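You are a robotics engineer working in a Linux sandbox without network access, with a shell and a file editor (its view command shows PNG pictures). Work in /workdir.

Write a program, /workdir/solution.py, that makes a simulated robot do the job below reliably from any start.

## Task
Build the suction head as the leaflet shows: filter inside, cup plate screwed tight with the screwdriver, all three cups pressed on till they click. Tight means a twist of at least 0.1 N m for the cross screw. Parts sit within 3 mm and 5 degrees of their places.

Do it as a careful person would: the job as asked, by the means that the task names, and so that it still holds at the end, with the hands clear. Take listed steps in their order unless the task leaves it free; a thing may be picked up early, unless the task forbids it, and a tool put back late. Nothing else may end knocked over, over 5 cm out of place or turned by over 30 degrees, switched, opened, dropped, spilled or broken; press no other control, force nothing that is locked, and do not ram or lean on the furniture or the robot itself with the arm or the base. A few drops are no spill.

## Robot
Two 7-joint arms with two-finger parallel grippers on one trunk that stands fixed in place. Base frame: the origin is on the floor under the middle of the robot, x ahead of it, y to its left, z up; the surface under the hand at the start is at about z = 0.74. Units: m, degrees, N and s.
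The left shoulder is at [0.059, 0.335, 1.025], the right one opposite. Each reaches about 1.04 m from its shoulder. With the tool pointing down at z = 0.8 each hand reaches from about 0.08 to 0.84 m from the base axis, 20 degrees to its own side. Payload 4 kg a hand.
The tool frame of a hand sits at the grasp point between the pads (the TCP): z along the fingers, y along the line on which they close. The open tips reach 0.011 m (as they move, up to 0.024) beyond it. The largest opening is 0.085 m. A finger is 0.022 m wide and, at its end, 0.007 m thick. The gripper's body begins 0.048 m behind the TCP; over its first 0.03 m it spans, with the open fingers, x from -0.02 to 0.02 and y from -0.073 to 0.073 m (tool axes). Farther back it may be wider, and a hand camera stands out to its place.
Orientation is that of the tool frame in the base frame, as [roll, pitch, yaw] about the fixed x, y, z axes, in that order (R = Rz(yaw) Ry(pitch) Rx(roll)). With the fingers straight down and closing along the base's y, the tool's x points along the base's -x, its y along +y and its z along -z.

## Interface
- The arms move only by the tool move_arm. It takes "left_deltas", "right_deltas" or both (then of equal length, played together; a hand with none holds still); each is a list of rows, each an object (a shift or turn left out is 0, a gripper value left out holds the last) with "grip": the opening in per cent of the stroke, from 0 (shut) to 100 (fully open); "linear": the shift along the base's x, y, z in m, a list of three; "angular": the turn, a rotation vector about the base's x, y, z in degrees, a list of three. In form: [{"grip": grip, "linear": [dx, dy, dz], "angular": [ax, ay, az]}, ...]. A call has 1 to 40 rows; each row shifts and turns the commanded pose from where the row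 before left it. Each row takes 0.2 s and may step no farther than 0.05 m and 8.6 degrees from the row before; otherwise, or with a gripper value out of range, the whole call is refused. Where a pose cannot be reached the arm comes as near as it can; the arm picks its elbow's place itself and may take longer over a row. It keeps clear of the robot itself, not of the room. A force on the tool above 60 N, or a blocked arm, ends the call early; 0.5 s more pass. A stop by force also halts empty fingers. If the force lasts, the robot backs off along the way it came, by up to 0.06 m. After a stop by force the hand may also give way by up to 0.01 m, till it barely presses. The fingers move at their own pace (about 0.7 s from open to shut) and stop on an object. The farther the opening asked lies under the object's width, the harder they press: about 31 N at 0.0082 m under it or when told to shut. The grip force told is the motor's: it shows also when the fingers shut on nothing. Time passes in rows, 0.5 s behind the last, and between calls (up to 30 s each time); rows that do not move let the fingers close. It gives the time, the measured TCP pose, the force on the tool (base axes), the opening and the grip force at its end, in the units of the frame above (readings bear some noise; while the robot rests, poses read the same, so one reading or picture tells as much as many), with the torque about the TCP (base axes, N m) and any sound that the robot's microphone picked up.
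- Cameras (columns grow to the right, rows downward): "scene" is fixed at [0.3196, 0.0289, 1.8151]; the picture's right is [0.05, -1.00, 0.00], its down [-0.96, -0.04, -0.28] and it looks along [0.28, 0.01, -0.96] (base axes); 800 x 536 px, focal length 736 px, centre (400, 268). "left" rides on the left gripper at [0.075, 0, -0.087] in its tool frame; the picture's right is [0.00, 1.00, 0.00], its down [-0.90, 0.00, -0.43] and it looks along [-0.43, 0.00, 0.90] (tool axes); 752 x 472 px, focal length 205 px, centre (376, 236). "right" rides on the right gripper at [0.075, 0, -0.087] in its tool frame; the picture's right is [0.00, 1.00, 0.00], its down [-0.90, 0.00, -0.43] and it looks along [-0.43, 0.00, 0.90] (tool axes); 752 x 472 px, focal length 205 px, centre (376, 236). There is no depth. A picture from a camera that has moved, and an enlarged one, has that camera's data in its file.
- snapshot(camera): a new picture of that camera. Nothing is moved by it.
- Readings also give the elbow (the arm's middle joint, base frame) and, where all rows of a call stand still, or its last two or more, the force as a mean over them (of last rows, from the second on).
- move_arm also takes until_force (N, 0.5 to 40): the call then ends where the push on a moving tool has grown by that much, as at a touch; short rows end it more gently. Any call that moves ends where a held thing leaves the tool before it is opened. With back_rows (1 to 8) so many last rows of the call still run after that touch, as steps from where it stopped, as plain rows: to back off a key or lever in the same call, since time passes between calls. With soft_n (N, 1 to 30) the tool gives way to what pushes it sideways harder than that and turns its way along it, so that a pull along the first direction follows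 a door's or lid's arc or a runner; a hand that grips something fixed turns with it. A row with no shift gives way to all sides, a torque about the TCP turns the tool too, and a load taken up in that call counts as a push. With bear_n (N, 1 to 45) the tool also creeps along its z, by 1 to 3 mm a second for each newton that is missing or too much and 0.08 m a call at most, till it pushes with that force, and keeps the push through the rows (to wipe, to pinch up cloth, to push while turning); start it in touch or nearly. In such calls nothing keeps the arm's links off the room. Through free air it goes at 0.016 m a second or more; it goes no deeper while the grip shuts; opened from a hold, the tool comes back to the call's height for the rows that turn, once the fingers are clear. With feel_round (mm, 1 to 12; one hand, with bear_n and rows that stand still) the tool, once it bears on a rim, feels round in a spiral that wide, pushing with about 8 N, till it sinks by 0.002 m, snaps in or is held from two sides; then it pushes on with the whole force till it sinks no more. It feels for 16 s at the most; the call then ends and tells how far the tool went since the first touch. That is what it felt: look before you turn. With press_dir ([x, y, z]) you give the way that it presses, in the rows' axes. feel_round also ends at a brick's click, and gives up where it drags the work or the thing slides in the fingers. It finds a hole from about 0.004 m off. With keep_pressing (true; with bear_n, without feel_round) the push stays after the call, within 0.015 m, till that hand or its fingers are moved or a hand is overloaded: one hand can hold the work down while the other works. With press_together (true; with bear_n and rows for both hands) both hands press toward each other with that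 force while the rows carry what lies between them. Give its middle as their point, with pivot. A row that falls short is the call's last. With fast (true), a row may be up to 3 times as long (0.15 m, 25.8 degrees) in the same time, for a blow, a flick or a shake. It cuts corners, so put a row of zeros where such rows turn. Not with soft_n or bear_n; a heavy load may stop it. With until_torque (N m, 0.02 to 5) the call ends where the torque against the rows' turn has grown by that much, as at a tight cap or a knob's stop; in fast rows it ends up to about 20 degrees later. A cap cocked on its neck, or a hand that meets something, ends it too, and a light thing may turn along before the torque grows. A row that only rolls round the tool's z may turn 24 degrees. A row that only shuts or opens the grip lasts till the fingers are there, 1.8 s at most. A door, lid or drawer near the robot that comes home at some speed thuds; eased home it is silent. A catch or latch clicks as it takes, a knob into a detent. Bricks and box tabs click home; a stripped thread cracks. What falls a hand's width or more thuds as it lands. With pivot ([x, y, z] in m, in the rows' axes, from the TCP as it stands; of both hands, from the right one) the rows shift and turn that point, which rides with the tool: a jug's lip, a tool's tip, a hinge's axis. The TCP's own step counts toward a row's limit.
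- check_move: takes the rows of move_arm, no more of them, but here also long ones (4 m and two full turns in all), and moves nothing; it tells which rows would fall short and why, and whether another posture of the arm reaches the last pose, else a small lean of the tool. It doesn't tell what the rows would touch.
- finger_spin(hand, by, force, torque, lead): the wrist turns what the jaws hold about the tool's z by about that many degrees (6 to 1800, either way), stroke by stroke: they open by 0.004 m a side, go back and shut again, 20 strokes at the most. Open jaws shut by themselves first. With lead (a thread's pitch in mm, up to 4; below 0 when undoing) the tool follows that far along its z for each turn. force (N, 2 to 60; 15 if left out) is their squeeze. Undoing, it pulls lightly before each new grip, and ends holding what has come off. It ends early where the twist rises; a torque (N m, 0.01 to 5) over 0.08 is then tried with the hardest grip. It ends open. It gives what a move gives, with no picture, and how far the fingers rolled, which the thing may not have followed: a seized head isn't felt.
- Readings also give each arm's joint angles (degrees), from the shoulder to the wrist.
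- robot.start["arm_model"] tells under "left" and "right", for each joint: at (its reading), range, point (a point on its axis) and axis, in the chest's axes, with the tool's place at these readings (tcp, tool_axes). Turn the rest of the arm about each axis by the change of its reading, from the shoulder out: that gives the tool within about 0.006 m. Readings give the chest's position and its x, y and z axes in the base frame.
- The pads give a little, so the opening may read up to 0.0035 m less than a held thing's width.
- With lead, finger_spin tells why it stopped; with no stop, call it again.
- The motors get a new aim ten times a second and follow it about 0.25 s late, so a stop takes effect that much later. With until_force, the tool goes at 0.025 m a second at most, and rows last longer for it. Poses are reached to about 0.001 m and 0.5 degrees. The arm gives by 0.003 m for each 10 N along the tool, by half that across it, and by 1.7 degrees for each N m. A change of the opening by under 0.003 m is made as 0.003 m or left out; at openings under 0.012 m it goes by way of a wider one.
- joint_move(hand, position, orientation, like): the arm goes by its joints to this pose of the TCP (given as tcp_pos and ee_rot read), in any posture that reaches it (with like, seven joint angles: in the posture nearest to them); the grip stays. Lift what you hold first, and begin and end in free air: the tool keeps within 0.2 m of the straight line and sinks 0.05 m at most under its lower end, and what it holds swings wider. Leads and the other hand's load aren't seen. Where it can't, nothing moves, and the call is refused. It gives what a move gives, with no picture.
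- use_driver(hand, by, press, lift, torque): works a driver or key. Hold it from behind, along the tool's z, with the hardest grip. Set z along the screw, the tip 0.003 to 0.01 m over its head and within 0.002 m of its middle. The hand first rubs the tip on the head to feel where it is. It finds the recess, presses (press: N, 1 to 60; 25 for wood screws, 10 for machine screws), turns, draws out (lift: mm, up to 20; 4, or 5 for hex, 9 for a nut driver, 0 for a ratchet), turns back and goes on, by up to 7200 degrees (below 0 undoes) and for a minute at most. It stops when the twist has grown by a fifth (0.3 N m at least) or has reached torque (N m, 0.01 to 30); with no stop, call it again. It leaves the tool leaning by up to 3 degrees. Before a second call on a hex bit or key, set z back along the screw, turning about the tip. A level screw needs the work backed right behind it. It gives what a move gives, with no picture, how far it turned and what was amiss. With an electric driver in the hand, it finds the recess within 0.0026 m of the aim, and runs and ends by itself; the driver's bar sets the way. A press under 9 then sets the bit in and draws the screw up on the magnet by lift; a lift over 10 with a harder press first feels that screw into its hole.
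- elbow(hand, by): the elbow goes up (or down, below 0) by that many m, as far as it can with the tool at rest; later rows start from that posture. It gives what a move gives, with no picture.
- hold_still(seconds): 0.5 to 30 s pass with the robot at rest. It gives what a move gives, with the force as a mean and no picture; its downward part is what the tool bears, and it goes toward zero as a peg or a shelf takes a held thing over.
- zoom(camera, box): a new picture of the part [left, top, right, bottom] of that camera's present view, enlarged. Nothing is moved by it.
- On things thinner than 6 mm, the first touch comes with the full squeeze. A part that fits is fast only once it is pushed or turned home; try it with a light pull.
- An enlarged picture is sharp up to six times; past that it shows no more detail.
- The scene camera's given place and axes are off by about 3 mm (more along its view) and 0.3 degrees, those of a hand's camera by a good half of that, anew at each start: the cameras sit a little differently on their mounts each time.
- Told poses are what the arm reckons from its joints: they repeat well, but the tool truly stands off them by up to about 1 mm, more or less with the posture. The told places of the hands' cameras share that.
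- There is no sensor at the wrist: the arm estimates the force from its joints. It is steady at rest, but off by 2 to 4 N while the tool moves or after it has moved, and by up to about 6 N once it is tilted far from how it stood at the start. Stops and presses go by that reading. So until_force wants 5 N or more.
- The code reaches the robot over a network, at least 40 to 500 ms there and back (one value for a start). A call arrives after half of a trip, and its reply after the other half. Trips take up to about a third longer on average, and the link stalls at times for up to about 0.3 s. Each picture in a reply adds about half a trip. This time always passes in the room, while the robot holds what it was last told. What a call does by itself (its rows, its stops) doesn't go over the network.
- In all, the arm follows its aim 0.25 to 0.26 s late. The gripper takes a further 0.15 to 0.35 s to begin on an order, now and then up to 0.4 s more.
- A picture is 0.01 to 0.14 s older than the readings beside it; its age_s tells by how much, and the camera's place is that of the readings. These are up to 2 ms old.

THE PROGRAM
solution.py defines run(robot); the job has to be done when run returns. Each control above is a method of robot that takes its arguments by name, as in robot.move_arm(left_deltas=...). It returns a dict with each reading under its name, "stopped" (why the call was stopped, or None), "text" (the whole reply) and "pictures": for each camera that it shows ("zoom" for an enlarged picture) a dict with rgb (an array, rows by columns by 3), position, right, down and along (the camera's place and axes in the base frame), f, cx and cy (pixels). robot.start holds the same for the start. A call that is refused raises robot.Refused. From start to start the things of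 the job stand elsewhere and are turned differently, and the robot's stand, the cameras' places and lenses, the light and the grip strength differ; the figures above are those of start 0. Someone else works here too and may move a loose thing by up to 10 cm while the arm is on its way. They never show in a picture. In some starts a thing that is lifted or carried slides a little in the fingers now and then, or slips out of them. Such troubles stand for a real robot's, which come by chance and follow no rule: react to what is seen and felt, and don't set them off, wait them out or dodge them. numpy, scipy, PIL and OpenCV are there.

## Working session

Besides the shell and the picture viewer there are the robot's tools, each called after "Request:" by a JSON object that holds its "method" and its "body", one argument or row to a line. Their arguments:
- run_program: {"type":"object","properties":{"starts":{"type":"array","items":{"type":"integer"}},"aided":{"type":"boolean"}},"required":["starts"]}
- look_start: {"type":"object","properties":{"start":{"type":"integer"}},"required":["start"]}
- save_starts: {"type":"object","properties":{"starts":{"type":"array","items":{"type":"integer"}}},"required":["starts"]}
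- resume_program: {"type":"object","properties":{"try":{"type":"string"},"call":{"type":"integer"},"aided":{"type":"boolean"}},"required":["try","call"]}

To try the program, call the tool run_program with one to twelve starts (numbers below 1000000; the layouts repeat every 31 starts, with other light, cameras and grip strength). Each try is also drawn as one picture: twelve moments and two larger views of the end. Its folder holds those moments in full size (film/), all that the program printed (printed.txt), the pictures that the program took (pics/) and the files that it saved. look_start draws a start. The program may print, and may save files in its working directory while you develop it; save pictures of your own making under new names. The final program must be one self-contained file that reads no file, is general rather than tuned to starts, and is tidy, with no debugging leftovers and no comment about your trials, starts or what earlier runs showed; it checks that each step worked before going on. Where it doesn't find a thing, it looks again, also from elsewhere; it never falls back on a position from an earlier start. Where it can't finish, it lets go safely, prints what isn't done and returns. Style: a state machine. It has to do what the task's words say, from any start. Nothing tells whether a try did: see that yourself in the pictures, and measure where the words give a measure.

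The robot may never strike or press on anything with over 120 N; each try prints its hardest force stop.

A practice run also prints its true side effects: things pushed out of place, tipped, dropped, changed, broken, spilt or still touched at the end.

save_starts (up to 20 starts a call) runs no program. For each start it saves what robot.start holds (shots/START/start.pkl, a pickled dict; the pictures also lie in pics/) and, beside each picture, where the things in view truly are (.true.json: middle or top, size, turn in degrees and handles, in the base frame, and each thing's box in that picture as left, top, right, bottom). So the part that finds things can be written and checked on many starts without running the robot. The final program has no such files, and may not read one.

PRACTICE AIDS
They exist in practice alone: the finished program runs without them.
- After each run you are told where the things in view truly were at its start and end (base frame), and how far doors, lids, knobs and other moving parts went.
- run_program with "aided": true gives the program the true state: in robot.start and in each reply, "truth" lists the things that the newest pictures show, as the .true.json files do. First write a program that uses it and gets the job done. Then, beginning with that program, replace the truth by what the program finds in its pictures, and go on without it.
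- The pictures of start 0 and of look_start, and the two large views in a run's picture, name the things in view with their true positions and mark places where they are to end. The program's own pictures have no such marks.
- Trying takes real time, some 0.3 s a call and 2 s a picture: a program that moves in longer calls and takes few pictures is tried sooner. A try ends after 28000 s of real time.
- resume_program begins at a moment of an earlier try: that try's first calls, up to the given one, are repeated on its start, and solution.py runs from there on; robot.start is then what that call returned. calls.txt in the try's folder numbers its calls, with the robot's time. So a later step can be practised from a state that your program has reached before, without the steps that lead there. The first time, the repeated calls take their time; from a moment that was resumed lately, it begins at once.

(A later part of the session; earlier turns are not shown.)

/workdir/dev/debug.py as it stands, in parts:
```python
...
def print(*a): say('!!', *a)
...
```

```bash
cd /workdir; cat src/60_hands*
```

```text
# ----------------------------------------------------------- finding and handling

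STROKE_TURN = 270
LOOKOUTS = ((0.0, 0.1, 170), (-0.15, 0.2, 30))
TILES = sorted(box((-0.33, -0.11, 0.11, 0.3), (-0.45, -0.2, 0.08, 0.36), [-HOUSING_TOP]), key=np.linalg.norm)


class Worker:
    """The skills that the job's steps are made of: to find, take, carry, set in and put down."""

    def __init__(self, robot):
        readings = dict(robot.start)
        self.left, self.right = self.arms = [Arm(robot, name, readings) for name in ("left", "right")]
        self.scene = Camera(robot, "scene")
        self.bench, self.upset, self.tried, self.homes = None, False, [], {}

    def other(self, arm):
        return self.right if arm is self.left else self.left

    # Getting about

    def travel(self, arm, goal, alone=True):
        """Takes a hand to a pose by the lowest way that clears the bench."""
        if near(arm.pose, goal, 0.003, 2):
            return
        if alone and not near(self.other(arm).pose, self.other(arm).parking, 0.01, 5):
            self.travel(self.other(arm), self.other(arm).parking, alone=False)
        relief, points = self.bench.relief(), arm.points()
        aside = pose([0.45, 0.15 * arm.side, 0.9], tool_axes(120 * arm.side))
        for by_way_of, least in itertools.product(([], arm.parkings[:1], [aside]), (0.03, 0.07, 0.12, 0.18)):
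            way = flight(arm, [*by_way_of, goal], relief, least)
            cruise = arm.path(way, 0.012, 4)[len(arm.path(way[:1], 0.012, 4)) - 1:]
            if all(relief.room(apply(raised(T, -0.012), points)) == 0.012 for T in cruise) and arm.can_follow(way + [goal]):
                return arm.go(*way, goal, step=0.015 if arm.load else 0.045)
        raise Setback(f"the {arm.name} hand has no clear way")

    def hover(self, arm, point, yaw):
        self.travel(arm, lookout(arm, point, yaw, self.bench.relief()))

    def park(self):
        for arm in self.arms:
            self.travel(arm, arm.parking, alone=False)

    # Finding

    def overview(self, point=None, radius=None):
        return self.scene.look(point, radius, hidden=self.left.solids + self.right.solids)

    def scan(self, look, passed_over):
        """Notes the loose things that one camera shows; look(point, radius) takes its pictures.

        After a setback a thing may have fallen any way, so what is newly seen is inspected.
        """
        bench, whole, new = self.bench, look(), []
        for kind, guesses in bench.coloured_spots(whole, passed_over):
            known = [t for t in bench.all(kind) if any(apart(t.middle, foot) < 0.008 for foot, _ in guesses)]
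            if known:
                bench.note(known[0])
            elif not passed_over or bench.unseen(kind):
                middle = np.mean([foot for foot, _ in guesses], axis=0) + 0.02 * Z
                new.append(bench.recognise(kind, look(middle, kind.radius + 0.03), guesses, 0.007))
                bench.note(new[-1])
        examined = [screw.middle for screw in bench.all(SCREW)] + bench.misses
        for tile in apply(bench.housing, TILES):
            if bench.unseen(SCREW) and angle(tile - whole.position, -Z) < 55:
                for foot in bench.small_marks(look(tile, 0.16))[:5]:
                    if bench.unseen(SCREW) and all(apart(foot, p) > 0.01 for p in examined):
                        examined.append(foot)
                        screw = bench.recognise(SCREW, look(foot, 0.03), [(foot, None)], 0.003)
                        if all(apart(screw.middle, miss) > 0.01 for miss in bench.misses):
                            new.append(screw)
                            bench.note(screw)
        for thing in sorted(new, key=lambda thing: -thing.quality):
            likely = thing.quality > (0.36 if thing.kind is SCREW else 0.0)
            if self.upset and likely and (thing in bench.loose or bench.unseen(thing.kind)):
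                self.inspect(thing)

    def sees(self, arm, thing):
        return self.bench.relief(thing).shows(thing, origin(arm.pose @ arm.camera.place))

    def vantages(self, arm, thing):
        """Tool poses over a thing, turned step by step, from which the hand's camera sees it."""
        over, relief, others = thing.middle + 0.08 * Z, self.bench.relief(), self.bench.relief(thing)
        middle = arm.posture(pose(over, tool_axes(0)))[3]
        poses = [lookout(arm, over, middle + side, relief) for side in range(-120, 121, 20)]
        return [T for T in poses if others.shows(thing, origin(T @ arm.camera.place))] or poses

    def inspect(self, thing):
        """Looks at a thing from three sides, and notes it as it truly sits."""
        arm = min(self.arms, key=lambda arm: apart(arm.shoulder, thing.middle))
        arm.grip(STROKE)
        poses, views = self.vantages(arm, thing), []
        for i in sorted({0, len(poses) // 2, len(poses) - 1}):
            with suppress(Setback):
                self.travel(arm, poses[i])
                views.append(arm.look(thing.middle, 1.4 * thing.kind.radius + 0.018))
        leaning = self.bench.recognise_leaning(thing, views) if len(views) > 1 else thing
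        if leaning.quality > Bench.LEAST_QUALITY[thing.kind]:
            self.bench.forget(thing)
            self.bench.note(leaning)

    def survey(self):
        """Finds the loose things with the scene camera and, while some are missing, with the hands' cameras."""
        self.park()
        self.scan(self.overview, [])
        for (x, y, yaw), arm in itertools.product(LOOKOUTS, self.arms):
            if any(self.bench.unseen(kind) for kind in KINDS):
                self.hover(arm, origin(self.bench.housing) + [x, y * arm.side, 0.14], yaw * arm.side)
                self.scan(arm.look, list(self.bench.loose))
        self.upset = False

    def find(self, kind):
        self.survey()
        if not self.bench.all(kind):
            self.bench.misses = []
            raise Setback(f"no {kind.name} is to be seen")
        return self.bench.all(kind)

    def look_again(self, arm, thing):
        """A close look at a thing under the hand, from another side if it is hidden; returns it as it now lies."""
        kind = thing.kind
        if not self.sees(arm, thing):
            self.travel(arm, min(self.vantages(arm, thing), key=lambda T: difference(arm.pose, T)[1]))
        hint = bearing(thing.pose[:3, 0] if kind is CUP_PLATE else thing.axis)
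        floors = [floor for floor in self.bench.floors(kind, thing.middle) if abs(floor - thing.floor) < 0.02]
        guesses = [(np.append(thing.middle[:2], floor), hint) for floor in floors or [thing.floor]]
        self.bench.forget(thing)
        seen = self.bench.recognise(kind, arm.look(thing.middle, kind.radius + 0.012), guesses, 0.004, thing)
        if not self.bench.note(seen):
            self.bench.misses.append(thing.middle)
            raise Setback(f"the {kind.name} is not where it was")
        return seen

    def confirm(self, kind, seats):
        """Looks which of these seats hold their part, and records those; returns whether the kind is complete."""
        if kind is SCREW:
            self.hover(self.left, origin(self.bench.housing) + 0.08 * Z, 180)
            view = self.left.look(origin(self.bench.housing), 0.05)
        else:
            self.park()
            view = self.overview(origin(self.bench.housing), 0.1)
        self.bench.mounted = [thing for thing in self.bench.mounted if thing.kind is not kind]
        for seat in seats:
            seen, quality = fit([view], SEATED_LOOKS[kind], seat, (0.002, 0.002, 0), rounds=5)
            if quality > Bench.LEAST_QUALITY[kind] and apart(origin(seen), origin(seat)) < min(0.003, kind.width / 7):
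                self.bench.mounted.append(Thing(kind, seat))
        return not self.bench.free_seats(kind)

    # Taking

    def plan(self, thing, goals, arms, for_good=True, limit=np.inf, more=()):
        """The best grasp that brings a thing to one of the goals: for good, or just to another place."""
        return best_grasp(arms, thing, grasps_on(thing, for_good), goals, self.bench.relief(thing, more), self.tried, limit)

    def take(self, thing, plan):
        """Takes a thing by the grasp that plan(thing) gives; returns the arm, or None if there is no grasp."""
        for looks in range(4):
            grasp = plan(thing)
            if not grasp:
                return None
            arm = grasp.arm
            if looks and hovers(arm, grasp):
                break
            try:
                if abs(arm.opening - grasp.opening) > 0.002:
                    arm.grip(grasp.opening)
                self.travel(arm, arm.within_reach(raised(grasp.pose, HOVER)))
            except Setback:
                self.tried.append(grasp.pose)
                raise
            if looks == 0 or looks < 3 and self.sees(arm, thing):
                thing = self.look_again(arm, thing)
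        self.tried.append(grasp.pose)
        self.close_on(thing, grasp)
        self.homes.setdefault(thing.kind, thing.pose)
        arm.lift(0.02, step=0.008)
        return arm

    def close_on(self, thing, grasp):
        arm, kind = grasp.arm, thing.kind
        if abs(arm.opening - grasp.opening) > 0.002:
            arm.grip(grasp.opening)
        arm.go_exactly(raised(grasp.pose, HOVER - 0.005))
        self.bench.forget(thing)
        arm.lower(HOVER - 0.005, 10, 0.004)
        if origin(arm.pose)[2] > origin(grasp.pose)[2] + 0.004:
            raise Setback(f"the fingers met something on their way to the {kind.name}")
        rise = 0.0
        if kind is SCREW and thing.lies and arm.lower(0.004, 5, 0.001):
            rise = origin(arm.pose)[2] + 0.001 - origin(grasp.pose)[2]
            arm.lift(0.001)
        arm.go_exactly(raised(grasp.pose, rise))
        hold = hold_of(raised(arm.pose, -rise), thing)
        arm.grip(0)
        least, most = (0.005, 0.021) if kind is SCREW else (0.55 * kind.width, kind.width + 0.003)
        if not least < arm.opening < most:
            arm.grip(grasp.opening)
            raise Setback(f"the fingers did not close on the {kind.name}")
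        arm.load = Thing(kind, shifted(hold, -apply(hold, kind.grip_at * Z)[1] * Y))

    def check_load(self, arm):
        """Measures how the load sits in the fingers; returns the picture."""
        kind = arm.load.kind
        view = arm.look(arm.held.along(0.3 * kind.length), kind.radius + 0.02)
        pivot = pose(arm.load.along(kind.grip_at))
        squeeze = np.diag([1, min(1, arm.opening / kind.width) if kind is SUCTION_CUP else 1, 1, 1])
        looks = [(name, moved(squeeze @ inverse(pivot) @ arm.load.pose, solids))
                 for name, solids in HELD_LOOKS.get(kind, kind.looks)]
        shift = np.array((0.0015, 0.0007, 0.0002) if kind is SCREW else (0.002, 0.0007, 0.0015))
        T, quality = max((fit([view], looks, arm.pose @ pivot, k * shift, k * np.array((1, 3, 2.5)), arm.pose[:3, :3], rounds=5)
                          for k in (0.5, 1, 1.5)), key=lambda result: result[1])
        arm.load = Thing(kind, inverse(arm.pose) @ T @ inverse(pivot) @ arm.load.pose, quality)
        if quality < 0.33:
            raise Setback(f"the {kind.name} sits askew in the fingers")
        return view

    # Giving up the load

    def choose_goal(self, arm, goals):
        _, goal = best_goal(arm, arm.load.pose, max(arm.opening, arm.load.kind.width) + 0.006, goals, self.bench.relief())
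        if goal is None:
            raise Setback(f"the {arm.load.kind.name} cannot be brought to its place as it is held")
        return goal

    def bring(self, arm, goal, height, marks=None):
        """Carries the load to this height over the goal; returns the goal as the marks round it show it there."""
        self.travel(arm, raised(goal @ inverse(arm.load.pose), height))
        view = self.check_load(arm)
        if not marks:
            return goal
        sight = unit(origin(goal) - view.position)
        seen, quality = fit([view], marks, goal, (0.002 * sight[2] ** 2, 0.002, 0), frame=axes(Z, sight),
                            hidden=arm.held.solids, rounds=5)
        return seen if quality > 0.35 else goal

    def set_in(self, arm, goal, depth, slack, offsets):
        """Lowers the load into a seat of this depth till it is within the slack of the goal, trying each offset."""
        for offset in offsets:
            seat = shifted(goal, offset) @ inverse(arm.load.pose)
            arm.go_exactly(raised(seat, depth + 0.003))
            arm.lower(depth + 0.006)
            if origin(arm.pose)[2] < origin(seat)[2] + slack:
                return
            arm.lift(origin(seat)[2] + depth + 0.003 - origin(arm.pose)[2], step=0.004)
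        raise Setback(f"the {arm.load.kind.name} does not go in")

    def release(self, arm, play=0.008):
        """Opens the fingers a little and lifts them off."""
        arm.let_go(max(arm.opening, arm.load.kind.width) + play)
        arm.lift(HOVER, step=0.01)

    def put_down(self, arm, goals):
        goal = self.choose_goal(arm, goals)
        self.travel(arm, raised(goal @ inverse(arm.load.pose), 0.02))
        arm.lower(0.033)
        self.release(arm)

    def at_home(self, thing):
        """Whether this is the screwdriver, lying where it was found."""
        if thing.kind is not DRIVER:
            return False
        home = Thing(DRIVER, self.homes.get(DRIVER, thing.pose))
        return apart(thing.middle, home.middle) < 0.03 and angle(thing.axis, home.axis) < 12

    def resting_places(self, kind, side):
        """Goals at which to leave a thing; for the screwdriver, where it was found or on bare table just beside."""
        if kind is not DRIVER:
            return spare_places(kind, self.bench.relief(), side)
        home, relief = raised(self.homes[DRIVER], 0.003), self.bench.relief(*self.bench.all(DRIVER))
        line = apply(home, np.linspace(0 * Z, DRIVER.length * Z, 30))
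        return [(shifted(home, offset), 300 * np.linalg.norm(offset)) for offset in probing(0.007, 3)
                if not offset.any() or relief.height(line + offset, 0.012).max() < TABLE + 0.001]

    def move_aside(self, thing, side):
        """Moves a thing to a place where it can be taken well; returns whether it could."""
        places = self.resting_places(thing.kind, side)
        arm = self.take(thing, lambda seen: self.plan(seen, places, self.arms, for_good=False))
        if arm:
            self.put_down(arm, places)
        return bool(arm)

    def fetch(self, kind, goals, arms=None):
        """Takes a thing so that it can go to one of the goals, moving awkward ones or their neighbours first."""
        arms = arms or self.arms
        side = min(arms, key=lambda arm: apart(arm.shoulder, origin(goals[0][0]))).side
        for limit in (9, 14, 19, np.inf):
            things = self.find(kind)
            plans = [(grasp.cost, i) for i, thing in enumerate(things) if (grasp := self.plan(thing, goals, arms, limit=limit))]
            if plans:
                arm = self.take(things[min(plans)[1]], lambda seen: self.plan(seen, goals, arms, limit=limit + 3))
                if arm:
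                    return arm
                continue
            neighbours = [t for t in self.bench.loose if t.kind is not kind
                          and any(apart(t.middle, thing.middle) < t.kind.radius + 0.06 for thing in things)]
            any(self.move_aside(thing, side) for thing in things + neighbours if not self.at_home(thing))
        for thing in self.bench.all(kind):
            self.bench.forget(thing)
            self.bench.misses.append(thing.middle)
        raise Setback(f"there is no way to take the {kind.name}")

    def hand_over(self, giver, hold, width):
        """The other hand takes the screwdriver, to hold it in this way where it is so wide."""
        taker = self.other(giver)
        taker.grip(width + 0.025)
        self.travel(taker, backed(giver.held.pose @ inverse(hold), 0.08), alone=False)
        view = taker.look(giver.held.middle, 0.1)
        to_middle = pose(0.11 * Z)
        looks = [(name, moved(inverse(to_middle), solids)) for name, solids in HELD_LOOKS[DRIVER]]
        seen, quality = fit([view], looks, giver.held.pose @ to_middle, (0.0015, 0.0015, 0.001), (1, 1, 0),
                            giver.held.pose[:3, :3], giver.solids[:6], rounds=5)
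        if quality < 0.3:
            raise Setback("the screwdriver does not show where it should be held")
        grasp = seen @ inverse(to_middle) @ inverse(hold)
        taker.go_exactly(backed(grasp, 0.06))
        taker.move(grasp, step=0.004, until_force=8)
        if not near(taker.pose, grasp, 0.004, 3):
            taker.go(backed(taker.pose, 0.08))
            raise Setback("the fingers met the screwdriver too early")
        taker.grip(0)
        if not 0.75 * width < taker.opening < 1.3 * width:
            taker.grip(width + 0.025)
            taker.go(backed(taker.pose, 0.08))
            raise Setback("the fingers did not close on the screwdriver")
        taker.load = Thing(DRIVER, hold)
        giver.let_go(giver.opening + 0.025)
        giver.go(backed(giver.pose, 0.09), step=0.02)

    # Cups

    def push_home(self, arm, seat):
        """Presses on a loose cup with the shut fingers."""
        arm.grip(0)
        rim = apply(raised(seat, LOOSE_CUP - CUP_SEAT), SUCTION_CUP.length * Z)
        touches = [backed(pose(rim, tool_axes(yaw) @ turn(Y, pitch)), fingertip(0))
                   for pitch in (0, -10, 10, -20, 20) for yaw in range(0, 360, 15)]
        touch = min(touches, key=lambda T: arm.strain(T) + angle(T[:3, 2], -Z) / 5 + difference(arm.pose, T)[1] / 90)
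        self.travel(arm, raised(touch, 0.005))
        arm.lower(0.025)
        arm.press(origin(touch)[2] - 0.02)
        arm.lift(HOVER)

    def straighten(self, arm, seat, grasp):
        """Sets a cup upright, as it has some play on its nipple; returns whether it stands straight."""
        for _ in range(5):
            arm.grip(SUCTION_CUP.width + 0.013)
            self.travel(arm, raised(grasp, HOVER))
            view = arm.look(apply(seat, 0.02 * Z), 0.04)
            seen, quality = fit([view], SUCTION_CUP.looks, seat, (0.0003, 0.0003, 0.0005), (4, 4, 0), rounds=5)
            if quality < 0.35 or angle(seen[:3, 2], Z) < 2.3:
                return quality >= 0.35
            lean = SUCTION_CUP.grip_at * seen[:3, 2] * [1, 1, 0]
            arm.go_exactly(shifted(grasp, lean + 0.025 * Z))
            arm.lower(0.025, 10, 0.004)
            arm.grip(0)
            arm.go(shifted(arm.pose, -lean - 0.0015 * unit(lean)), step=0.002)
        arm.grip(SUCTION_CUP.width + 0.013)
        return False

    # Driving

    def driver_axes(self, arm, head):
        """How to hold the screwdriver at a stroke's start: upright, or leaning as far as the arm's length asks."""
        boss = apply(self.bench.housing, (BOSS_TOP + 0.015) * Z)
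        toward = np.cross(Z, unit((arm.shoulder - head) * [1, 1, 0]))
        yaw = arm.posture(pose(head + 0.16 * Z, tool_axes(0)))[3] + STROKE_TURN / 2 + 5
        R = tool_axes(yaw) @ arm.load.pose[:3, :3]
        for lean in range(12):
            leaning = swing(R[:, 2], turn(toward, lean) @ Z) @ R
            poses = [pose(boss, leaning)] + [pose(head, leaning @ turn(Z, -a)) for a in range(0, STROKE_TURN + 1, 45)]
            if all(arm.posture(T @ inverse(arm.load.pose))[0] < 0.725 for T in poses):
                break
        return leaning

    def find_bit(self, arm, R):
        """Measures where the bit is: by a touch on the plate's boss, and in a picture with the boss behind it."""
        boss = apply(self.bench.housing, BOSS_TOP * Z)
        self.travel(arm, pose(boss + 0.012 * Z, R) @ inverse(arm.load.pose))
        for _ in range(3):
            if not arm.lower(0.025, 5, 0.001):
                raise Setback("the bit does not touch the plate")
            excess = origin(arm.held.pose)[2] - boss[2]
            arm.load = Thing(DRIVER, arm.load.pose @ pose(-excess * Z))
            if abs(excess) < 0.0006:
                break
        arm.lift(0.01)
        view, held = arm.look(origin(arm.held.pose), 0.03), arm.held.pose
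        seen, quality = held, 0.0
        for slide, spin in itertools.product((0, -0.004, 0.004, -0.008, 0.008, -0.012, 0.012), (0, 45)):
            T = shifted(held, slide * arm.pose[:3, 0]) @ pose(R=turn(Z, spin))
            if quality < 0.65:
                result = fit([view], [("dark", WINGS)], T, (0.002, 0.0015, 0), (0, 0, 20), arm.pose[:3, :3], moved(T, BLADE))
                seen, quality = max(result, (seen, quality), key=lambda pair: pair[1])
        if quality < 0.4:
            raise Setback("the bit does not show where it should be")
        tip = apply(inverse(arm.pose), origin(seen))
        arm.load = Thing(DRIVER, pose(tip, swing(arm.load.axis, arm.load.along(0.165) - tip) @ arm.load.pose[:3, :3]))

    def set_bit(self, arm, head, R):
        """Lowers the bit into the recess of the screw head at this point."""
        arm.go(*[pose(head + height * Z, R) @ inverse(arm.load.pose) for height in (0.022, 0.005)], step=0.012)
        arm.rest()
        miss = (head - origin(arm.held.pose)) * [1, 1, 0]
        if np.linalg.norm(miss) > 0.0005:
            arm.go(shifted(arm.pose, miss - 0.001 * Z))
        arm.lower(0.016, 5, 0.001)

    def find_head(self, arm, seat):
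        """The top of the screw that stands in this seat, as the driving hand sees it, or None."""
        top = apply(seat, SCREW.length * Z)
        self.find_bit(arm, self.driver_axes(arm, top))
        self.travel(arm, pose(top + 0.035 * Z, self.driver_axes(arm, top)) @ inverse(arm.load.pose))
        seen, quality = fit([arm.look(top, 0.03)], SEATED_LOOKS[SCREW], seat, (0.002, 0.002, 0),
                            hidden=arm.held.solids, rounds=5)
        return apply(seen, SCREW.length * Z) if quality > 0.48 else None

    def drive(self, arm, head):
        """Drives the screw whose head stood at this point, stroke by stroke, till it is down and the twist rises."""
        def left_to_go():
            return origin(arm.held.pose)[2] - (head[2] - RECESS - SCREW_TRAVEL)

        least = SCREW_TRAVEL
        for _ in range(14):
            self.find_bit(arm, self.driver_axes(arm, head))
            R = self.driver_axes(arm, head)
            self.set_bit(arm, head, R)
            risen = arm.twist(head, R[:, 2], STROKE_TURN, 8.2 if min(least, left_to_go()) > 0.0016 else 3.0)
            least = min(least, left_to_go())
            tight = risen and left_to_go() < 0.0012 and arm.twist(head, R[:, 2], 24, 2.0)
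            arm.lift(0.03, step=0.006)
            if tight:
                return
        raise Setback("the screw does not get tight")
```

```bash
cd /workdir; R=035_start38; grep -v check_move runs/$R/log.txt | awk -F'[][ ]' '$2>=795 && $2<=860' | cut -c1-260 | head -120; cat dev/debug.py | head -120
```

```text
[800 1511s]   fit in straighten q0.72 moved [ 0.1 -0.2  0.6] [-0.9  1.3  0. ] to [0.5926 0.0918 0.8286]
[800 1511s] STATE press_cup
[803 1517s]   fit in confirm q0.78 moved [-0.1  0.8  0. ] [0. 0. 0.] to [0.5916 0.0913 0.828 ]
[809 1526s]   see(hand) cup q0.70 at [ 0.6887 -0.1659  0.77  ] tilt 0 | off [-0.3  1.1  0. ] tilt 0 yaw -178.0
[809 1526s]  grasp cup right [ 0.6877 -0.1669  0.791 ] yaw -135 lean 10@-135 open 0.055 cost -1.3
[822 1546s]   closed 0.0271 off [ 0.7 -0.1  0.5] q [169.7, -61.3, 136.3, 70.8, 40.3, 53.6, 9.8]
[834 1549s] !! press_cup: the right hand has no clear way
[848 1553s]  put down [ 0.6882 -0.1671  0.8403] yaw -135 lean 10@-134
[848 1553s] !! recover: the right hand has no clear way

# ---- development aids (not part of the final program)
import os, time, pickle, traceback
np.set_printoptions(precision=4, suppress=True, linewidth=200)
DBG = dict(n=0, truth=[], calls=0, t=0)
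os.makedirs('dbg', exist_ok=True)
NAMES = {'air filter': AIR_FILTER, 'cup plate': CUP_PLATE, 'cross screw': SCREW, 'suction cup': SUCTION_CUP, 'cross screwdriver': DRIVER}
import builtins
LOG = open('log.txt', 'w'); MOVES = open('moves.txt', 'w')
def say(*a): builtins.print('[%d %.0fs]' % (DBG['calls'], DBG['t']), *a, file=LOG, flush=True)
def print(*a): say('!!', *a)
class Spy:
    def __init__(s, robot): s._r = robot; s.start = robot.start; s.Refused = robot.Refused
    def __getattr__(s, name):
        f = getattr(s._r, name)
        def g(**kw):
            DBG['calls'] += 1
            r = f(**kw)
            if 'truth' in r and r.get('pictures'): DBG['truth'] = r['truth']
            if 't' in r: DBG['t'] = r['t']
            if 'left_tcp_pos' in r:
                for h in ('left', 'right'):
                    if h + '_deltas' in kw or kw.get('hand') == h:
                        builtins.print(DBG['calls'], name, h, len(kw.get(h + '_deltas', [])), {k: v for k, v in kw.items() if 'deltas' not in k}, [x for x in kw.get(h + '_deltas', [])[:1] if 'grip' in x], r[h + '_tcp_pos'], r[h + '_ee_rot'], 'F', r[h + '_wrist_force'], 'w', r[h + '_opening'], r[h + '_gripper_force'], r[h + '_joint angles'], (r['stopped'] or '')[:70], file=MOVES, flush=True)
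            if name == 'check_move' and 'every row is in reach' not in r['text']: say('   check_move:', r['text'][:160].replace('\n', ' '))
            heard = [l for l in r['text'].split('\n') if 'heard' in l]
            if heard: say('   ', heard)
            if r.get('stopped') and 'as much as was asked' not in r['stopped']: say('   stop:', r['stopped'][:150])
            if name == 'use_driver': say('   ', [l for l in r['text'].split('\n') if not l.startswith(('left', 'right', 'chest', 't:'))])
            return r
        return g
def overlay(view, items, tag):
    DBG['n'] += 1
    im = np.clip(view.rgb * 160, 0, 255).astype(np.uint8)[..., ::-1].copy()
    for solids in items:
        try: p, n = view.outline(solids, count=70)
        except Exception: continue
        for u in view.project(p): cv2.circle(im, (int(u[0] * 8), int(u[1] * 8)), 7, (0, 0, 255), -1, cv2.LINE_AA, 3)
    cv2.putText(im, '%d %s' % (DBG['calls'], tag), (5, 25), 0, 0.8, (0, 255, 255), 2)
    cv2.imwrite('dbg/%03d_%s.jpg' % (DBG['n'], tag.split()[0]), im)
    if KEEP_VIEWS:
        v = View.__new__(View); v.__dict__.update(view.__dict__); v.shades = {}; v.rgb = view.rgb.astype(np.float16)
        pickle.dump(dict(view=v.__dict__, items=items, truth=DBG['truth'], tag=tag, extra=DBG.pop('extra', None)), open('dbg/%03d_%s.pkl' % (DBG['n'], tag.split()[0]), 'wb'))
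KEEP_VIEWS = True
def versus(thing):
    tr = [u for u in DBG['truth'] if NAMES.get(u['name']) is thing.kind]
    m = thing.middle if thing.kind is not CUP_PLATE else apply(thing.pose, [-0.0145, 0, 0.015])
    s = '%s q%.2f at %s tilt %.0f' % (thing.kind.name, thing.quality, m.round(4), angle(thing.axis, Z))
    if thing.kind is CUP_PLATE: s += ' yaw %.1f' % wrap(bearing(thing.pose[:3, 0]) - 90)
    if not tr: return s
    u = min(tr, key=lambda u: np.linalg.norm(np.array(u['centre']) - m))
    return s + ' | off %s tilt %s yaw %s' % (((m - u['centre']) * 1000).round(1), u['tilt'], u['yaw'])
_rec = Bench.recognise
def recognise(self, kind, view, guesses, doubt, before=None):
    t = _rec(self, kind, view, guesses, doubt, before)
    who = 'scene' if view.position[2] > 1.3 else 'hand'
    say('  see(%s)' % who, versus(t)); DBG['extra'] = (guesses, enc(self), enc(before))
    overlay(view, [moved(t.pose, s) for _, s in kind.looks], '%s_%s q%.2f' % (who, kind.name, t.quality))
    return t
Bench.recognise = recognise
_lean = Bench.recognise_leaning
def recognise_leaning(self, level, views):
    t0 = time.process_time(); t = _lean(self, level, views)
    say('  !! lean', versus(t), 'cpu %.0f' % (time.process_time() - t0))
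    for v in views:
        DBG['extra'] = (enc(level), enc(self), enc(t))
        overlay(v, [moved(t.pose, s) for _, s in t.kind.looks], 'lean_%s q%.2f' % (t.kind.name, t.quality))
    return t
Bench.recognise_leaning = recognise_leaning
_look = Camera.look
def look(self, *a, **k):
    DBG['view'] = _look(self, *a, **k); return DBG['view']
Camera.look = look
def wrap_method(cls, name, before=None, after=None):
    f = getattr(cls, name, None)
    if f is None: return
    def g(self, *a, **k):
        if before: before(self, *a, **k)
        r = None
        try:
            r = f(self, *a, **k); return r
        finally:
            if after:
                try: after(self, r, *a, **k)
                except Exception: say(traceback.format_exc())
    g.__name__ = name; setattr(cls, name, g)
def describe(T):
    yaw, lean = yaw_and_lean(T[:3, :3]); return '%s yaw %.0f lean %.0f@%.0f' % (origin(T).round(4), yaw, np.linalg.norm(lean), bearing(-T[:3, 2]))
def before_load(s, arm, *a, **k): DBG['hold'] = arm.load.pose
def after_load(s, r, arm, *a, **k):
    if not arm.load: return
    h = arm.held; d = arm.load.along(h.kind.grip_at) - apply(DBG['hold'], h.kind.grip_at * Z)
    h.quality = arm.load.quality; say('  load', versus(h), 'moved', (d * 1000).round(1), rotation_vector(arm.load.pose[:3, :3] @ DBG['hold'][:3, :3].T).round(1), 'open', arm.opening)
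    DBG['extra'] = (arm.pose, DBG['hold'], arm.opening)
    overlay(DBG['view'], [moved(h.pose, s) for _, s in HELD_LOOKS.get(h.kind, h.kind.looks)], 'load_%s q%.2f' % (h.kind.name, h.quality))
wrap_method(Worker, 'check_load', before_load, after_load)
wrap_method(Worker, 'close_on', lambda s, t, g: say(' grasp', t.kind.name, g.arm.name, describe(g.pose), 'open %.3f cost %.1f' % (g.opening, g.cost)),
            lambda s, r, t, g: say('  closed', g.arm.opening, 'off', ((origin(g.arm.pose) - origin(g.pose)) * 1000).round(1), 'q', g.arm.read('joint angles')))
wrap_method(Worker, 'set_in', lambda s, arm, goal, *a, **k: (say(' set_in', describe(goal @ inverse(arm.load.pose)), 'q', arm.read('joint angles')), DBG.update(goal=goal)), lambda s, *a, **k: DBG.pop('goal', None))
wrap_method(Arm, 'lower', None, lambda arm, r, *a, **k: 'goal' in DBG and arm.load and say('   poke', r, ((origin(arm.held.pose) - origin(DBG['goal'])) * 1000).round(1), arm.read('wrist_force')))
wrap_method(Worker, 'put_down', None, lambda s, r, arm, g: say(' put down', describe(arm.pose)))
wrap_method(Arm, 'calibrate', None, lambda s, r: say('calibrated', s.name, s.camera.error * 1000, s.read('joint angles')))
wrap_method(Job, 'find_fixtures', None, lambda s, r: s.bench and say('housing', origin(s.bench.housing), bearing(s.bench.housing[:3, 0]), s.scene.error))
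_fit = fit
def fit(views, looks, T, *a, **k):
    r = _fit(views, looks, T, *a, **k)
    who = __import__('sys')._getframe(1).f_code.co_name
    if who == 'find_bit': DBG.setdefault('qs', []).append(round(r[1], 2))
    elif who not in ('refit', 'check_load', 'calibrate', '<genexpr>', 'recognise_leaning'):
        say('  fit in', who, 'q%.2f' % r[1], 'moved', ((origin(r[0]) - origin(T)) * 1000).round(1), rotation_vector(r[0][:3, :3] @ T[:3, :3].T).round(1), 'to', origin(r[0]).round(4))
        DBG['extra'] = (T, a, k); overlay(views[0], [moved(r[0], s) for _, s in looks], '%s q%.2f' % (who, r[1]))
    return r
def enc(x):
    if isinstance(x, Thing): return ('Thing', x.kind.name, x.pose, x.quality)
    if isinstance(x, Kind): return ('Kind', x.name)
    if isinstance(x, View): return ('View', {**x.__dict__, 'shades': {}, 'rgb': x.rgb.astype(np.float16)})
    if isinstance(x, Bench): return ('Bench', enc(x.__dict__))
    if isinstance(x, list): return [enc(y) for y in x]
    if isinstance(x, dict): return {enc(k): enc(v) for k, v in x.items()}
    return x
```

View /workdir/runs/035_start38/film.png

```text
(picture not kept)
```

```bash
cd /workdir; R=035_start38; grep ' right ' runs/$R/moves.txt | sed -E 's/\{[^}]*\}//; s/F \[[^]]*\]//' | awk '{print}' | cut -c1-200 | awk '$1>=690' | head -70; grep check_move runs/$R/log.txt | awk -F'[][ ]' '$2>=820 && $2<=850' | cut -c1-220
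```

```text
728 move_arm right 1  [{'grip': 36.470588235294116}] [0.1096, -0.6593, 0.9493] [-179.7, -0.1, 49.9]  w 0.0308 0.0 [-107.0, 12.8, -30.3, 113.6, 7.9, 55.9, 122.8] 
730 move_arm right 17  [] [0.42, -0.063, 0.9386] [-179.6, -41.1, 89.9]  w 0.0308 0.2 [-29.5, 36.0, -57.1, 115.5, -18.6, 30.3, 87.0] 
733 move_arm right 4  [] [0.4211, -0.0491, 0.9245] [-179.4, -40.6, 89.6]  w 0.0308 0.0 [-25.6, 37.4, -55.2, 115.6, -18.1, 27.4, 85.8] 
735 move_arm right 3  [] [0.4211, -0.0492, 0.9246] [-179.4, -40.6, 89.7]  w 0.0308 0.3 [-25.6, 37.3, -55.2, 115.6, -18.1, 27.4, 85.8] 
737 move_arm right 3  [] [0.4208, -0.0484, 0.9247] [-179.3, -40.1, 89.1]  w 0.0308 0.1 [-25.0, 36.7, -54.7, 115.7, -18.2, 27.2, 85.0] 
738 move_arm right 17  [] [0.4206, -0.0103, 0.8782] [-179.8, -40.5, 89.6]  w 0.0308 0.0 [-16.5, 43.5, -51.4, 116.8, -17.0, 16.6, 84.4] 
739 move_arm right 1  [{'grip': 0.0}] [0.4207, -0.0103, 0.8783] [-179.8, -40.5, 89.6]  w 0.006 22.2 [-16.5, 43.5, -51.4, 116.8, -17.0, 16.7, 84.4] 
746 move_arm right 20  [] [0.4507, -0.1078, 0.7938] [180.0, 0.1, 107.7]  w 0.006 22.7 [23.5, 38.9, -9.0, 104.5, 9.4, 37.3, 69.7] 
747 move_arm right 19  [] [0.4508, -0.1085, 0.7662] [-179.9, 0.0, 107.7]  w 0.006 23.0 [23.7, 42.1, -8.4, 105.3, 10.2, 33.4, 69.1] stopped in row 18 (right hand): the force on the tool changed by as m
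748 move_arm right 1  [{'grip': 16.47058823529412}] [0.4508, -0.1085, 0.7662] [-179.9, 0.0, 107.7]  w 0.014 0.1 [23.7, 42.1, -8.4, 105.4, 10.2, 33.4, 69.1] 
750 move_arm right 8  [] [0.4509, -0.1081, 0.8161] [180.0, 0.0, 107.7]  w 0.014 0.1 [22.5, 36.5, -10.2, 103.6, 9.3, 40.7, 69.9] 
753 move_arm right 17  [] [0.1098, -0.6591, 0.9497] [180.0, 0.3, 50.1]  w 0.014 0.1 [-54.6, 10.6, 31.5, 115.6, -6.5, 55.3, 139.4] 
758 move_arm right 1  [{'grip': 64.70588235294117}] [0.1105, -0.6597, 0.9502] [179.8, 0.2, 50.0]  w 0.0547 0.0 [-54.6, 10.6, 31.5, 115.5, -6.6, 55.3, 139.4] 
760 move_arm right 21  [] [0.6652, -0.039, 0.8295] [-180.0, 0.4, 45.1]  w 0.0547 0.1 [26.5, 61.7, 2.8, 44.0, -2.4, 74.7, 20.6] 
763 move_arm right 3  [] [0.6653, -0.0366, 0.8244] [180.0, 0.2, 45.1]  w 0.0547 0.0 [26.7, 62.0, 2.8, 44.2, -2.5, 74.0, 20.4] 
765 move_arm right 3  [] [0.6653, -0.0367, 0.8246] [-179.7, -0.2, 44.6]  w 0.0547 0.0 [26.4, 61.7, 2.6, 44.9, -2.8, 73.4, 20.2] 
767 move_arm right 3  [] [0.6655, -0.0368, 0.8236] [179.7, 0.0, 45.1]  w 0.0547 0.1 [26.8, 61.8, 2.8, 44.9, -2.3, 73.3, 20.3] 
768 move_arm right 14  [] [0.665, -0.0368, 0.778] [179.7, 0.1, 45.1]  w 0.0547 0.0 [26.8, 64.6, 2.7, 47.3, -2.3, 68.1, 20.3] 
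770 move_arm right 3  [] [0.6659, -0.0372, 0.7798] [-180.0, -0.3, 45.1]  w 0.0547 0.1 [26.4, 64.3, 2.4, 47.6, -2.5, 67.8, 20.6] 
772 move_arm right 3  [] [0.665, -0.0369, 0.7786] [179.7, 0.1, 45.1]  w 0.0547 0.1 [26.8, 64.6, 2.7, 47.3, -2.3, 68.1, 20.3] 
774 move_arm right 3  [] [0.6657, -0.0366, 0.78] [-179.6, -0.1, 45.1]  w 0.0547 0.1 [26.3, 64.7, 2.3, 46.6, -2.6, 68.7, 20.7] 
775 move_arm right 1  [{'grip': 0.0}] [0.6657, -0.0362, 0.7812] [-179.9, 0.0, 45.1]  w 0.0276 23.1 [26.5, 64.6, 2.4, 46.7, -2.5, 68.7, 20.5] 
776 move_arm right 5  [] [0.6651, -0.0367, 0.7993] [-179.8, -0.1, 45.1]  w 0.0271 22.7 [26.4, 63.3, 2.3, 46.3, -2.4, 70.4, 20.5] 
779 move_arm right 25  [] [0.5913, 0.0901, 0.8997] [-179.6, 0.1, -50.3]  w 0.0384 24.0 [43.8, 59.7, 20.4, 36.5, -17.8, 85.2, -82.0] 
782 move_arm right 4  [] [0.5926, 0.0907, 0.8803] [179.6, -1.9, -52.9]  w 0.0384 24.2 [44.9, 61.6, 21.6, 36.1, -17.0, 84.6, -85.4] 
784 move_arm right 3  [] [0.5916, 0.091, 0.8799] [179.6, -1.9, -52.4]  w 0.0384 23.8 [45.0, 61.5, 21.5, 36.6, -17.0, 84.3, -84.9] 
786 move_arm right 3  [] [0.5917, 0.0907, 0.8797] [179.6, -1.9, -52.4]  w 0.0384 23.9 [45.0, 61.5, 21.5, 36.6, -17.0, 84.3, -84.9] 
787 move_arm right 11  [] [0.5922, 0.091, 0.8743] [179.6, -1.9, -52.4]  w 0.0384 24.5 [45.0, 61.7, 21.4, 37.0, -17.0, 83.6, -84.8] stopped in row 9 (right hand): the force on the tool changed by as mu
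788 move_arm right 3  [] [0.5922, 0.091, 0.8743] [179.6, -1.9, -52.4]  w 0.0384 23.6 [45.0, 61.7, 21.4, 37.1, -16.9, 83.5, -84.8] 
789 move_arm right 3  [] [0.5922, 0.091, 0.8738] [179.7, -1.9, -52.4]  w 0.0384 24.0 [45.0, 61.7, 21.4, 37.2, -16.9, 83.3, -84.8] 
790 move_arm right 3  [] [0.5927, 0.0912, 0.8725] [-180.0, -1.9, -52.4]  w 0.038 23.7 [45.1, 61.5, 21.4, 37.9, -16.9, 82.6, -84.7] 
791 move_arm right 3  [] [0.5926, 0.0914, 0.8716] [-179.9, -1.9, -52.4]  w 0.038 24.2 [45.1, 61.5, 21.4, 38.0, -16.9, 82.4, -84.7] 
792 move_arm right 3  [] [0.5927, 0.0913, 0.867] [-179.9, -1.9, -52.4]  w 0.038 24.2 [45.2, 61.7, 21.3, 38.5, -17.0, 81.7, -84.6] 
793 move_arm right 4  [] [0.5928, 0.0913, 0.8671] [-180.0, -1.9, -52.4]  w 0.038 23.6 [45.1, 61.7, 21.2, 38.4, -16.9, 81.9, -84.6] 
794 move_arm right 1  [{'grip': 60.0}] [0.5919, 0.0907, 0.8672] [179.2, -1.8, -52.4]  w 0.0508 0.1 [44.9, 62.3, 21.2, 37.1, -16.9, 83.3, -84.8] 
796 move_arm right 8  [] [0.5916, 0.091, 0.9176] [179.3, -1.8, -52.4]  w 0.0508 0.1 [44.0, 61.1, 21.2, 30.1, -16.6, 91.1, -85.9] 
798 move_arm right 1  [{'grip': 61.17647058823529}] [0.5915, 0.091, 0.9172] [179.2, -1.8, -52.4]  w 0.0508 0.0 [44.0, 61.1, 21.2, 30.1, -16.6, 91.1, -85.9] 
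802 move_arm right 22  [] [0.11, -0.6601, 0.9497] [-179.6, -0.2, 49.8]  w 0.0508 0.1 [37.4, -32.2, 95.0, 115.7, 35.3, 66.2, 92.2] 
805 move_arm right 1  [{'grip': 64.70588235294117}] [0.1101, -0.6601, 0.9503] [-179.7, 0.0, 49.8]  w 0.0552 0.1 [37.2, -32.0, 94.8, 115.8, 35.3, 66.1, 92.1] 
807 move_arm right 20  [] [0.688, -0.1695, 0.841] [179.9, -9.9, 45.0]  w 0.0547 0.2 [169.7, -57.4, 135.3, 68.6, 37.4, 59.1, 11.7] 
810 move_arm right 3  [] [0.6873, -0.1669, 0.8363] [179.9, -9.9, 45.0]  w 0.0547 0.1 [170.0, -57.7, 135.5, 68.8, 37.6, 58.6, 11.2] 
812 move_arm right 3  [] [0.6885, -0.1662, 0.8354] [-179.8, -10.3, 44.9]  w 0.0547 0.0 [169.7, -57.9, 135.2, 68.8, 37.5, 58.3, 11.4] 
814 move_arm right 3  [] [0.6878, -0.1664, 0.8363] [179.9, -9.9, 45.0]  w 0.0547 0.1 [170.0, -57.8, 135.4, 68.7, 37.7, 58.7, 11.2] 
815 move_arm right 14  [] [0.688, -0.167, 0.7911] [179.9, -9.9, 45.0]  w 0.0547 0.1 [170.2, -61.3, 136.7, 70.5, 40.4, 54.0, 9.6] 
817 move_arm right 3  [] [0.6875, -0.1669, 0.7915] [179.9, -9.9, 45.0]  w 0.0547 0.0 [170.1, -61.2, 136.7, 70.7, 40.4, 53.9, 9.5] 
819 move_arm right 3  [] [0.6874, -0.1665, 0.7916] [179.9, -9.9, 45.0]  w 0.0547 0.1 [170.2, -61.2, 136.7, 70.7, 40.4, 53.9, 9.5] 
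821 move_arm right 3  [] [0.6885, -0.1672, 0.7901] [-179.8, -10.3, 44.9]  w 0.0547 0.1 [169.7, -61.4, 136.4, 70.8, 40.3, 53.5, 9.8] 
822 move_arm right 1  [{'grip': 0.0}] [0.6884, -0.167, 0.7915] [-179.8, -10.4, 45.0]  w 0.0271 23.3 [169.7, -61.3, 136.3, 70.8, 40.3, 53.6, 9.8] 
823 move_arm right 5  [] [0.6886, -0.1676, 0.8106] [-179.8, -10.4, 45.0]  w 0.0271 22.2 [169.8, -59.6, 136.4, 70.2, 38.5, 55.3, 10.9] 
836 move_arm right 5  [] [0.6885, -0.1672, 0.8408] [-179.9, -10.4, 44.9]  w 0.0271 22.8 [169.4, -57.6, 134.7, 68.8, 37.7, 58.7, 11.4] 
850 move_arm right 5  [] [0.6881, -0.1675, 0.8705] [-179.9, -10.4, 44.9]  w 0.0271 22.5 [169.0, -55.8, 133.0, 67.0, 36.9, 62.4, 12.0] 
864 move_arm right 5  [] [0.6878, -0.1674, 0.9001] [-179.8, -10.4, 44.9]  w 0.0271 22.6 [169.3, -53.8, 132.7, 64.7, 35.0, 65.8, 13.3] 
878 move_arm right 5  [] [0.6885, -0.1676, 0.931] [-179.8, -10.4, 44.9]  w 0.0271 22.6 [169.4, -52.4, 131.3, 61.6, 34.5, 70.1, 14.1] 
892 move_arm right 5  [] [0.6878, -0.1667, 0.9607] [-179.8, -10.4, 45.0]  w 0.0271 22.6 [169.8, -51.2, 130.0, 58.4, 34.1, 74.3, 14.7] 
906 move_arm right 5  [] [0.6881, -0.1673, 0.9906] [-179.9, -10.4, 44.9]  w 0.0271 22.0 [170.8, -49.9, 130.3, 54.4, 32.7, 78.5, 16.2] 
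920 move_arm right 4  [] [0.6875, -0.1674, 1.0204] [-179.9, -10.4, 44.9]  w 0.0271 21.9 [171.8, -49.2, 129.4, 49.7, 32.7, 83.4, 17.1] 
934 move_arm right 5  [] [0.6882, -0.167, 1.0503] [-179.8, -10.4, 44.9]  w 0.0271 22.3 [173.4, -49.0, 128.7, 43.8, 33.1, 88.6, 18.2] 
948 move_arm right 5  [] [0.6883, -0.1679, 1.0801] [-179.8, -10.3, 44.9]  w 0.0271 23.0 [175.2, -49.8, 125.6, 36.5, 36.3, 95.1, 19.1] 
962 move_arm right 5  [] [0.6874, -0.1692, 1.1077] [-179.8, -10.5, 44.9]  w 0.0271 22.4 [175.5, -56.1, 95.0, 29.2, 64.7, 106.8, 15.1] 
976 move_arm right 5  [] [0.6859, -0.1701, 1.1123] [-179.6, -10.9, 44.8]  w 0.0271 22.6 [175.2, -55.0, 98.0, 29.3, 61.3, 106.0, 15.6] 
977 move_arm right 4  [] [0.6811, -0.1737, 1.1258] [-179.5, -10.9, 44.3]  w 0.0271 22.8 [175.5, -53.7, 99.4, 27.7, 59.9, 107.2, 16.2] 
979 move_arm right 5  [] [0.6627, -0.1777, 1.1553] [-179.7, -11.1, 44.3]  w 0.0271 22.3 [175.3, -51.7, 95.5, 26.9, 62.2, 110.7, 15.5] 
993 move_arm right 5  [] [0.6431, -0.1827, 1.1858] [-179.8, -11.3, 43.9]  w 0.0271 21.9 [175.7, -47.9, 100.2, 25.0, 57.1, 112.8, 16.4] 
1007 move_arm right 5  [] [0.6173, -0.187, 1.2158] [-179.7, -11.3, 44.3]  w 0.0271 22.3 [175.2, -45.7, 95.2, 24.5, 59.9, 116.8, 15.6] 
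1021 move_arm right 5  [] [0.5884, -0.1928, 1.2464] [-179.8, -11.2, 44.3]  w 0.0271 21.8 [175.3, -39.5, 111.4, 23.6, 43.9, 117.4, 18.3] 
1035 move_arm right 6  [] [0.553, -0.1992, 1.2747] [-179.7, -11.2, 44.3]  w 0.0271 22.3 [175.4, -32.3, 130.5, 25.6, 25.5, 117.5, 21.4] 
1049 move_arm right 6  [] [0.5418, -0.2022, 1.2817] [-179.7, -11.2, 44.3]  w 0.0271 22.2 [175.2, -30.3, 134.7, 26.7, 21.3, 117.6, 22.3] 
1050 move_arm right 5  [] [0.5259, -0.2048, 1.2951] [179.8, -11.6, 44.4]  w 0.0271 22.0 [175.5, -27.2, 140.6, 27.9, 16.1, 117.8, 23.5] 
1052 move_arm right 6  [] [0.5168, -0.2064, 1.3013] [-179.9, -12.0, 44.3]  w 0.0271 23.0 [175.4, -25.5, 144.2, 28.6, 12.4, 117.9, 24.3] 
1053 move_arm right 5  [] [0.5068, -0.2089, 1.3075] [179.7, -12.3, 44.4]  w 0.0271 22.1 [174.1, -23.8, 143.5, 30.3, 11.8, 117.6, 24.3] 
[825 1549s]    check_move: right hand would fall short: row 10, 11, 12, 13 (row 10: joint 1 at its end (1 is at the shoulder); short by 0.029 m and 2.0 degrees; another posture of the arm
[826 1549s]    check_move: right hand would fall short: row 10, 11, 12, 13, 14 (row 10: joint 1 at its end (1 is at the shoulder); short by 0.014 m and 1.0 degrees; another posture of the
[827 1549s]    check_move: right hand would fall short: row 10, 11, 12, 13, 15, 18, 20, 21, 22, 24 (row 10: joint 1 at its end (1 is at the shoulder); short by 0.009 m and 0.0 degrees; an
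[828 1549s]    check_move: right hand would fall short: row 8, 9, 11, 13, 14, 16, 17, 20, 22, 23, 24, 26 (row 8: joint 1 at its end (1 is at the shoulder); short by 0.008 m and 1.0 degree
[829 1549s]    check_move: right hand would fall short: row 10, 11, 12, 13 (row 10: joint 1 at its end (1 is at the shoulder); short by 0.029 m and 2.0 degrees; another posture of the arm
[830 1549s]    check_move: right hand would fall short: row 10, 11, 12, 13, 14 (row 10: joint 1 at its end (1 is at the shoulder); short by 0.014 m and 1.0 degrees; another posture of the
[831 1549s]    check_move: right hand would fall short: row 7, 9, 11, 12, 13, 14, 16, 19, 21, 22, 23 (row 7: joint 1 at its end (1 is at the shoulder); short by 0.012 m and 1.0 degrees; a
[832 1549s]    check_move: right hand would fall short: row 9, 10, 12, 14, 15, 16, 18, 20, 21, 23, 24, 25 (row 9: joint 1 at its end (1 is at the shoulder); short by 0.024 m and 2.0 degre
[833 1549s]    check_move: right hand would fall short: row 10, 11, 12, 13 (row 10: joint 1 at its end (1 is at the shoulder); short by 0.029 m and 2.0 degrees; another posture of the arm
[834 1549s]    check_move: right hand would fall short: row 10, 11, 12, 13, 14 (row 10: joint 1 at its end (1 is at the shoulder); short by 0.014 m and 1.0 degrees; another posture of the
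[838 1553s]    check_move: right hand would fall short: row 10, 11, 12, 13, 14, 15, 16, 17, 18 (row 10: joint 1 at its end (1 is at the shoulder); short by 0.007 m and 1.0 degrees; anothe
[839 1553s]    check_move: right hand would fall short: row 11, 12, 13, 14, 15, 16, 17, 18 (row 11: joint 1 at its end (1 is at the shoulder); short by 0.028 m and 5.0 degrees; another po
[840 1553s]    check_move: right hand would fall short: row 12, 13, 14, 15, 16, 17, 18, 19 (row 12: joint 1 at its end (1 is at the shoulder); short by 0.028 m and 5.0 degrees; another po
[841 1553s]    check_move: right hand would fall short: row 12, 13, 14, 15, 16, 17, 18, 19, 20 (row 12: joint 1 at its end (1 is at the shoulder); short by 0.012 m and 2.0 degrees; anothe
[842 1553s]    check_move: right hand would fall short: row 11, 12, 13, 14, 15, 16, 17, 18 (row 11: joint 1 at its end (1 is at the shoulder); short by 0.028 m and 5.0 degrees; another po
[843 1553s]    check_move: right hand would fall short: row 12, 13, 14, 15, 16, 17, 18, 19 (row 12: joint 1 at its end (1 is at the shoulder); short by 0.028 m and 5.0 degrees; another po
[844 1553s]    check_move: right hand would fall short: row 12, 13, 14, 15, 16, 17, 18, 19, 20 (row 12: joint 1 at its end (1 is at the shoulder); short by 0.012 m and 2.0 degrees; anothe
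[845 1553s]    check_move: right hand would fall short: row 10, 11, 12, 13, 15, 17, 18, 20, 21, 22, 23, 24, 25, 26 (row 10: joint 1 at its end (1 is at the shoulder); short by 0.018 m and
[846 1553s]    check_move: right hand would fall short: row 11, 12, 13, 14, 15, 16, 17, 18 (row 11: joint 1 at its end (1 is at the shoulder); short by 0.028 m and 5.0 degrees; another po
[847 1553s]    check_move: right hand would fall short: row 12, 13, 14, 15, 16, 17, 18, 19 (row 12: joint 1 at its end (1 is at the shoulder); short by 0.028 m and 5.0 degrees; another po
[848 1553s]    check_move: right hand would fall short: row 12, 13, 14, 15, 16, 17, 18, 19, 20 (row 12: joint 1 at its end (1 is at the shoulder); short by 0.012 m and 2.0 degrees; anothe
```

```bash
cd /workdir; python3 - <<'E'
import glob,re,ast
import numpy as np
for f in sorted(glob.glob('runs/03[45]*/moves.txt')):
    out={}
    for l in open(f):
        m=re.findall(r'\[(-?\d+\.\d+(?:, -?\d+\.\d+){6})\]',l)
        if not m: continue
        q=np.array(eval(m[-1])); h=l.split()[2]
        out.setdefault(h,[]).append(np.r_[int(l.split()[0]),q])
    s=f.split('/')[1]
    for h,a in out.items():
        a=np.array(a)
        s+=' | %s j1 %.0f..%.0f j2 %.0f..%.0f j3 %.0f..%.0f'%(h[0],a[:,1].min(),a[:,1].max(),a[:,2].min(),a[:,2].max(),a[:,3].min(),a[:,3].max())
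    print(s)
E
```

```text
034_start10 | l j1 -96..31 j2 8..85 j3 -71..18 | r j1 -106..50 j2 8..103 j3 -107..8
034_start11 | l j1 -106..37 j2 8..102 j3 -105..16 | r j1 -103..49 j2 8..91 j3 -100..12
034_start12 | l j1 -103..50 j2 8..73 j3 -75..20 | r j1 -105..56 j2 8..89 j3 -106..6
034_start13 | l j1 -103..59 j2 8..98 j3 -114..17 | r j1 -104..47 j2 8..61 j3 -79..4
034_start14 | l j1 -106..68 j2 7..77 j3 -90..47 | r j1 -81..43 j2 7..60 j3 -50..20
034_start15 | l j1 -106..52 j2 8..94 j3 -93..25 | r j1 -105..64 j2 8..94 j3 -87..41
034_start16 | l j1 -97..42 j2 8..73 j3 -64..15 | r j1 -104..36 j2 8..101 j3 -111..-1
034_start17 | l j1 -91..66 j2 8..74 j3 -56..42 | r j1 -105..55 j2 8..66 j3 -91..5
034_start18 | l j1 -102..57 j2 8..99 j3 -79..26 | r j1 -104..77 j2 8..97 j3 -101..30
034_start19 | l j1 -105..55 j2 7..83 j3 -129..27 | r j1 -106..79 j2 7..70 j3 -108..38
034_start20 | l j1 -105..45 j2 8..94 j3 -84..12 | r j1 -105..48 j2 8..101 j3 -102..6
034_start9 | l j1 -104..34 j2 8..100 j3 -97..17 | r j1 -106..63 j2 8..100 j3 -105..19
035_start31 | l j1 -105..57 j2 7..86 j3 -124..64 | r j1 -105..63 j2 8..79 j3 -116..34
035_start32 | l j1 -137..37 j2 8..88 j3 -83..21 | r j1 -135..93 j2 -35..74 j3 -72..92
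035_start33 | l j1 -100..71 j2 8..82 j3 -68..39 | r j1 -106..38 j2 8..101 j3 -104..8
035_start34 | l j1 -103..60 j2 7..74 j3 -102..42 | r j1 -105..68 j2 7..73 j3 -82..28
035_start35 | l j1 -105..64 j2 8..78 j3 -92..47 | r j1 -102..58 j2 7..96 j3 -78..19
035_start36 | l j1 -89..86 j2 7..82 j3 -54..69 | r j1 -105..61 j2 8..62 j3 -83..26
035_start37 | l j1 -81..33 j2 7..67 j3 -62..20 | r j1 -105..69 j2 8..101 j3 -100..32
035_start38 | l j1 -132..29 j2 8..86 j3 -110..22 | r j1 -116..176 j2 -80..87 j3 -69..151
035_start39 | l j1 -106..36 j2 8..91 j3 -83..9 | r j1 -106..33 j2 8..82 j3 -104..22
035_start42 | l j1 -103..56 j2 7..101 j3 -101..47 | r j1 -105..69 j2 8..98 j3 -98..12
035_start47 | l j1 -138..176 j2 -79..108 j3 -96..135 | r j1 -105..57 j2 8..100 j3 -111..31
035_start50 | l j1 -91..69 j2 7..92 j3 -54..70 | r j1 -104..51 j2 8..61 j3 -95..2
```

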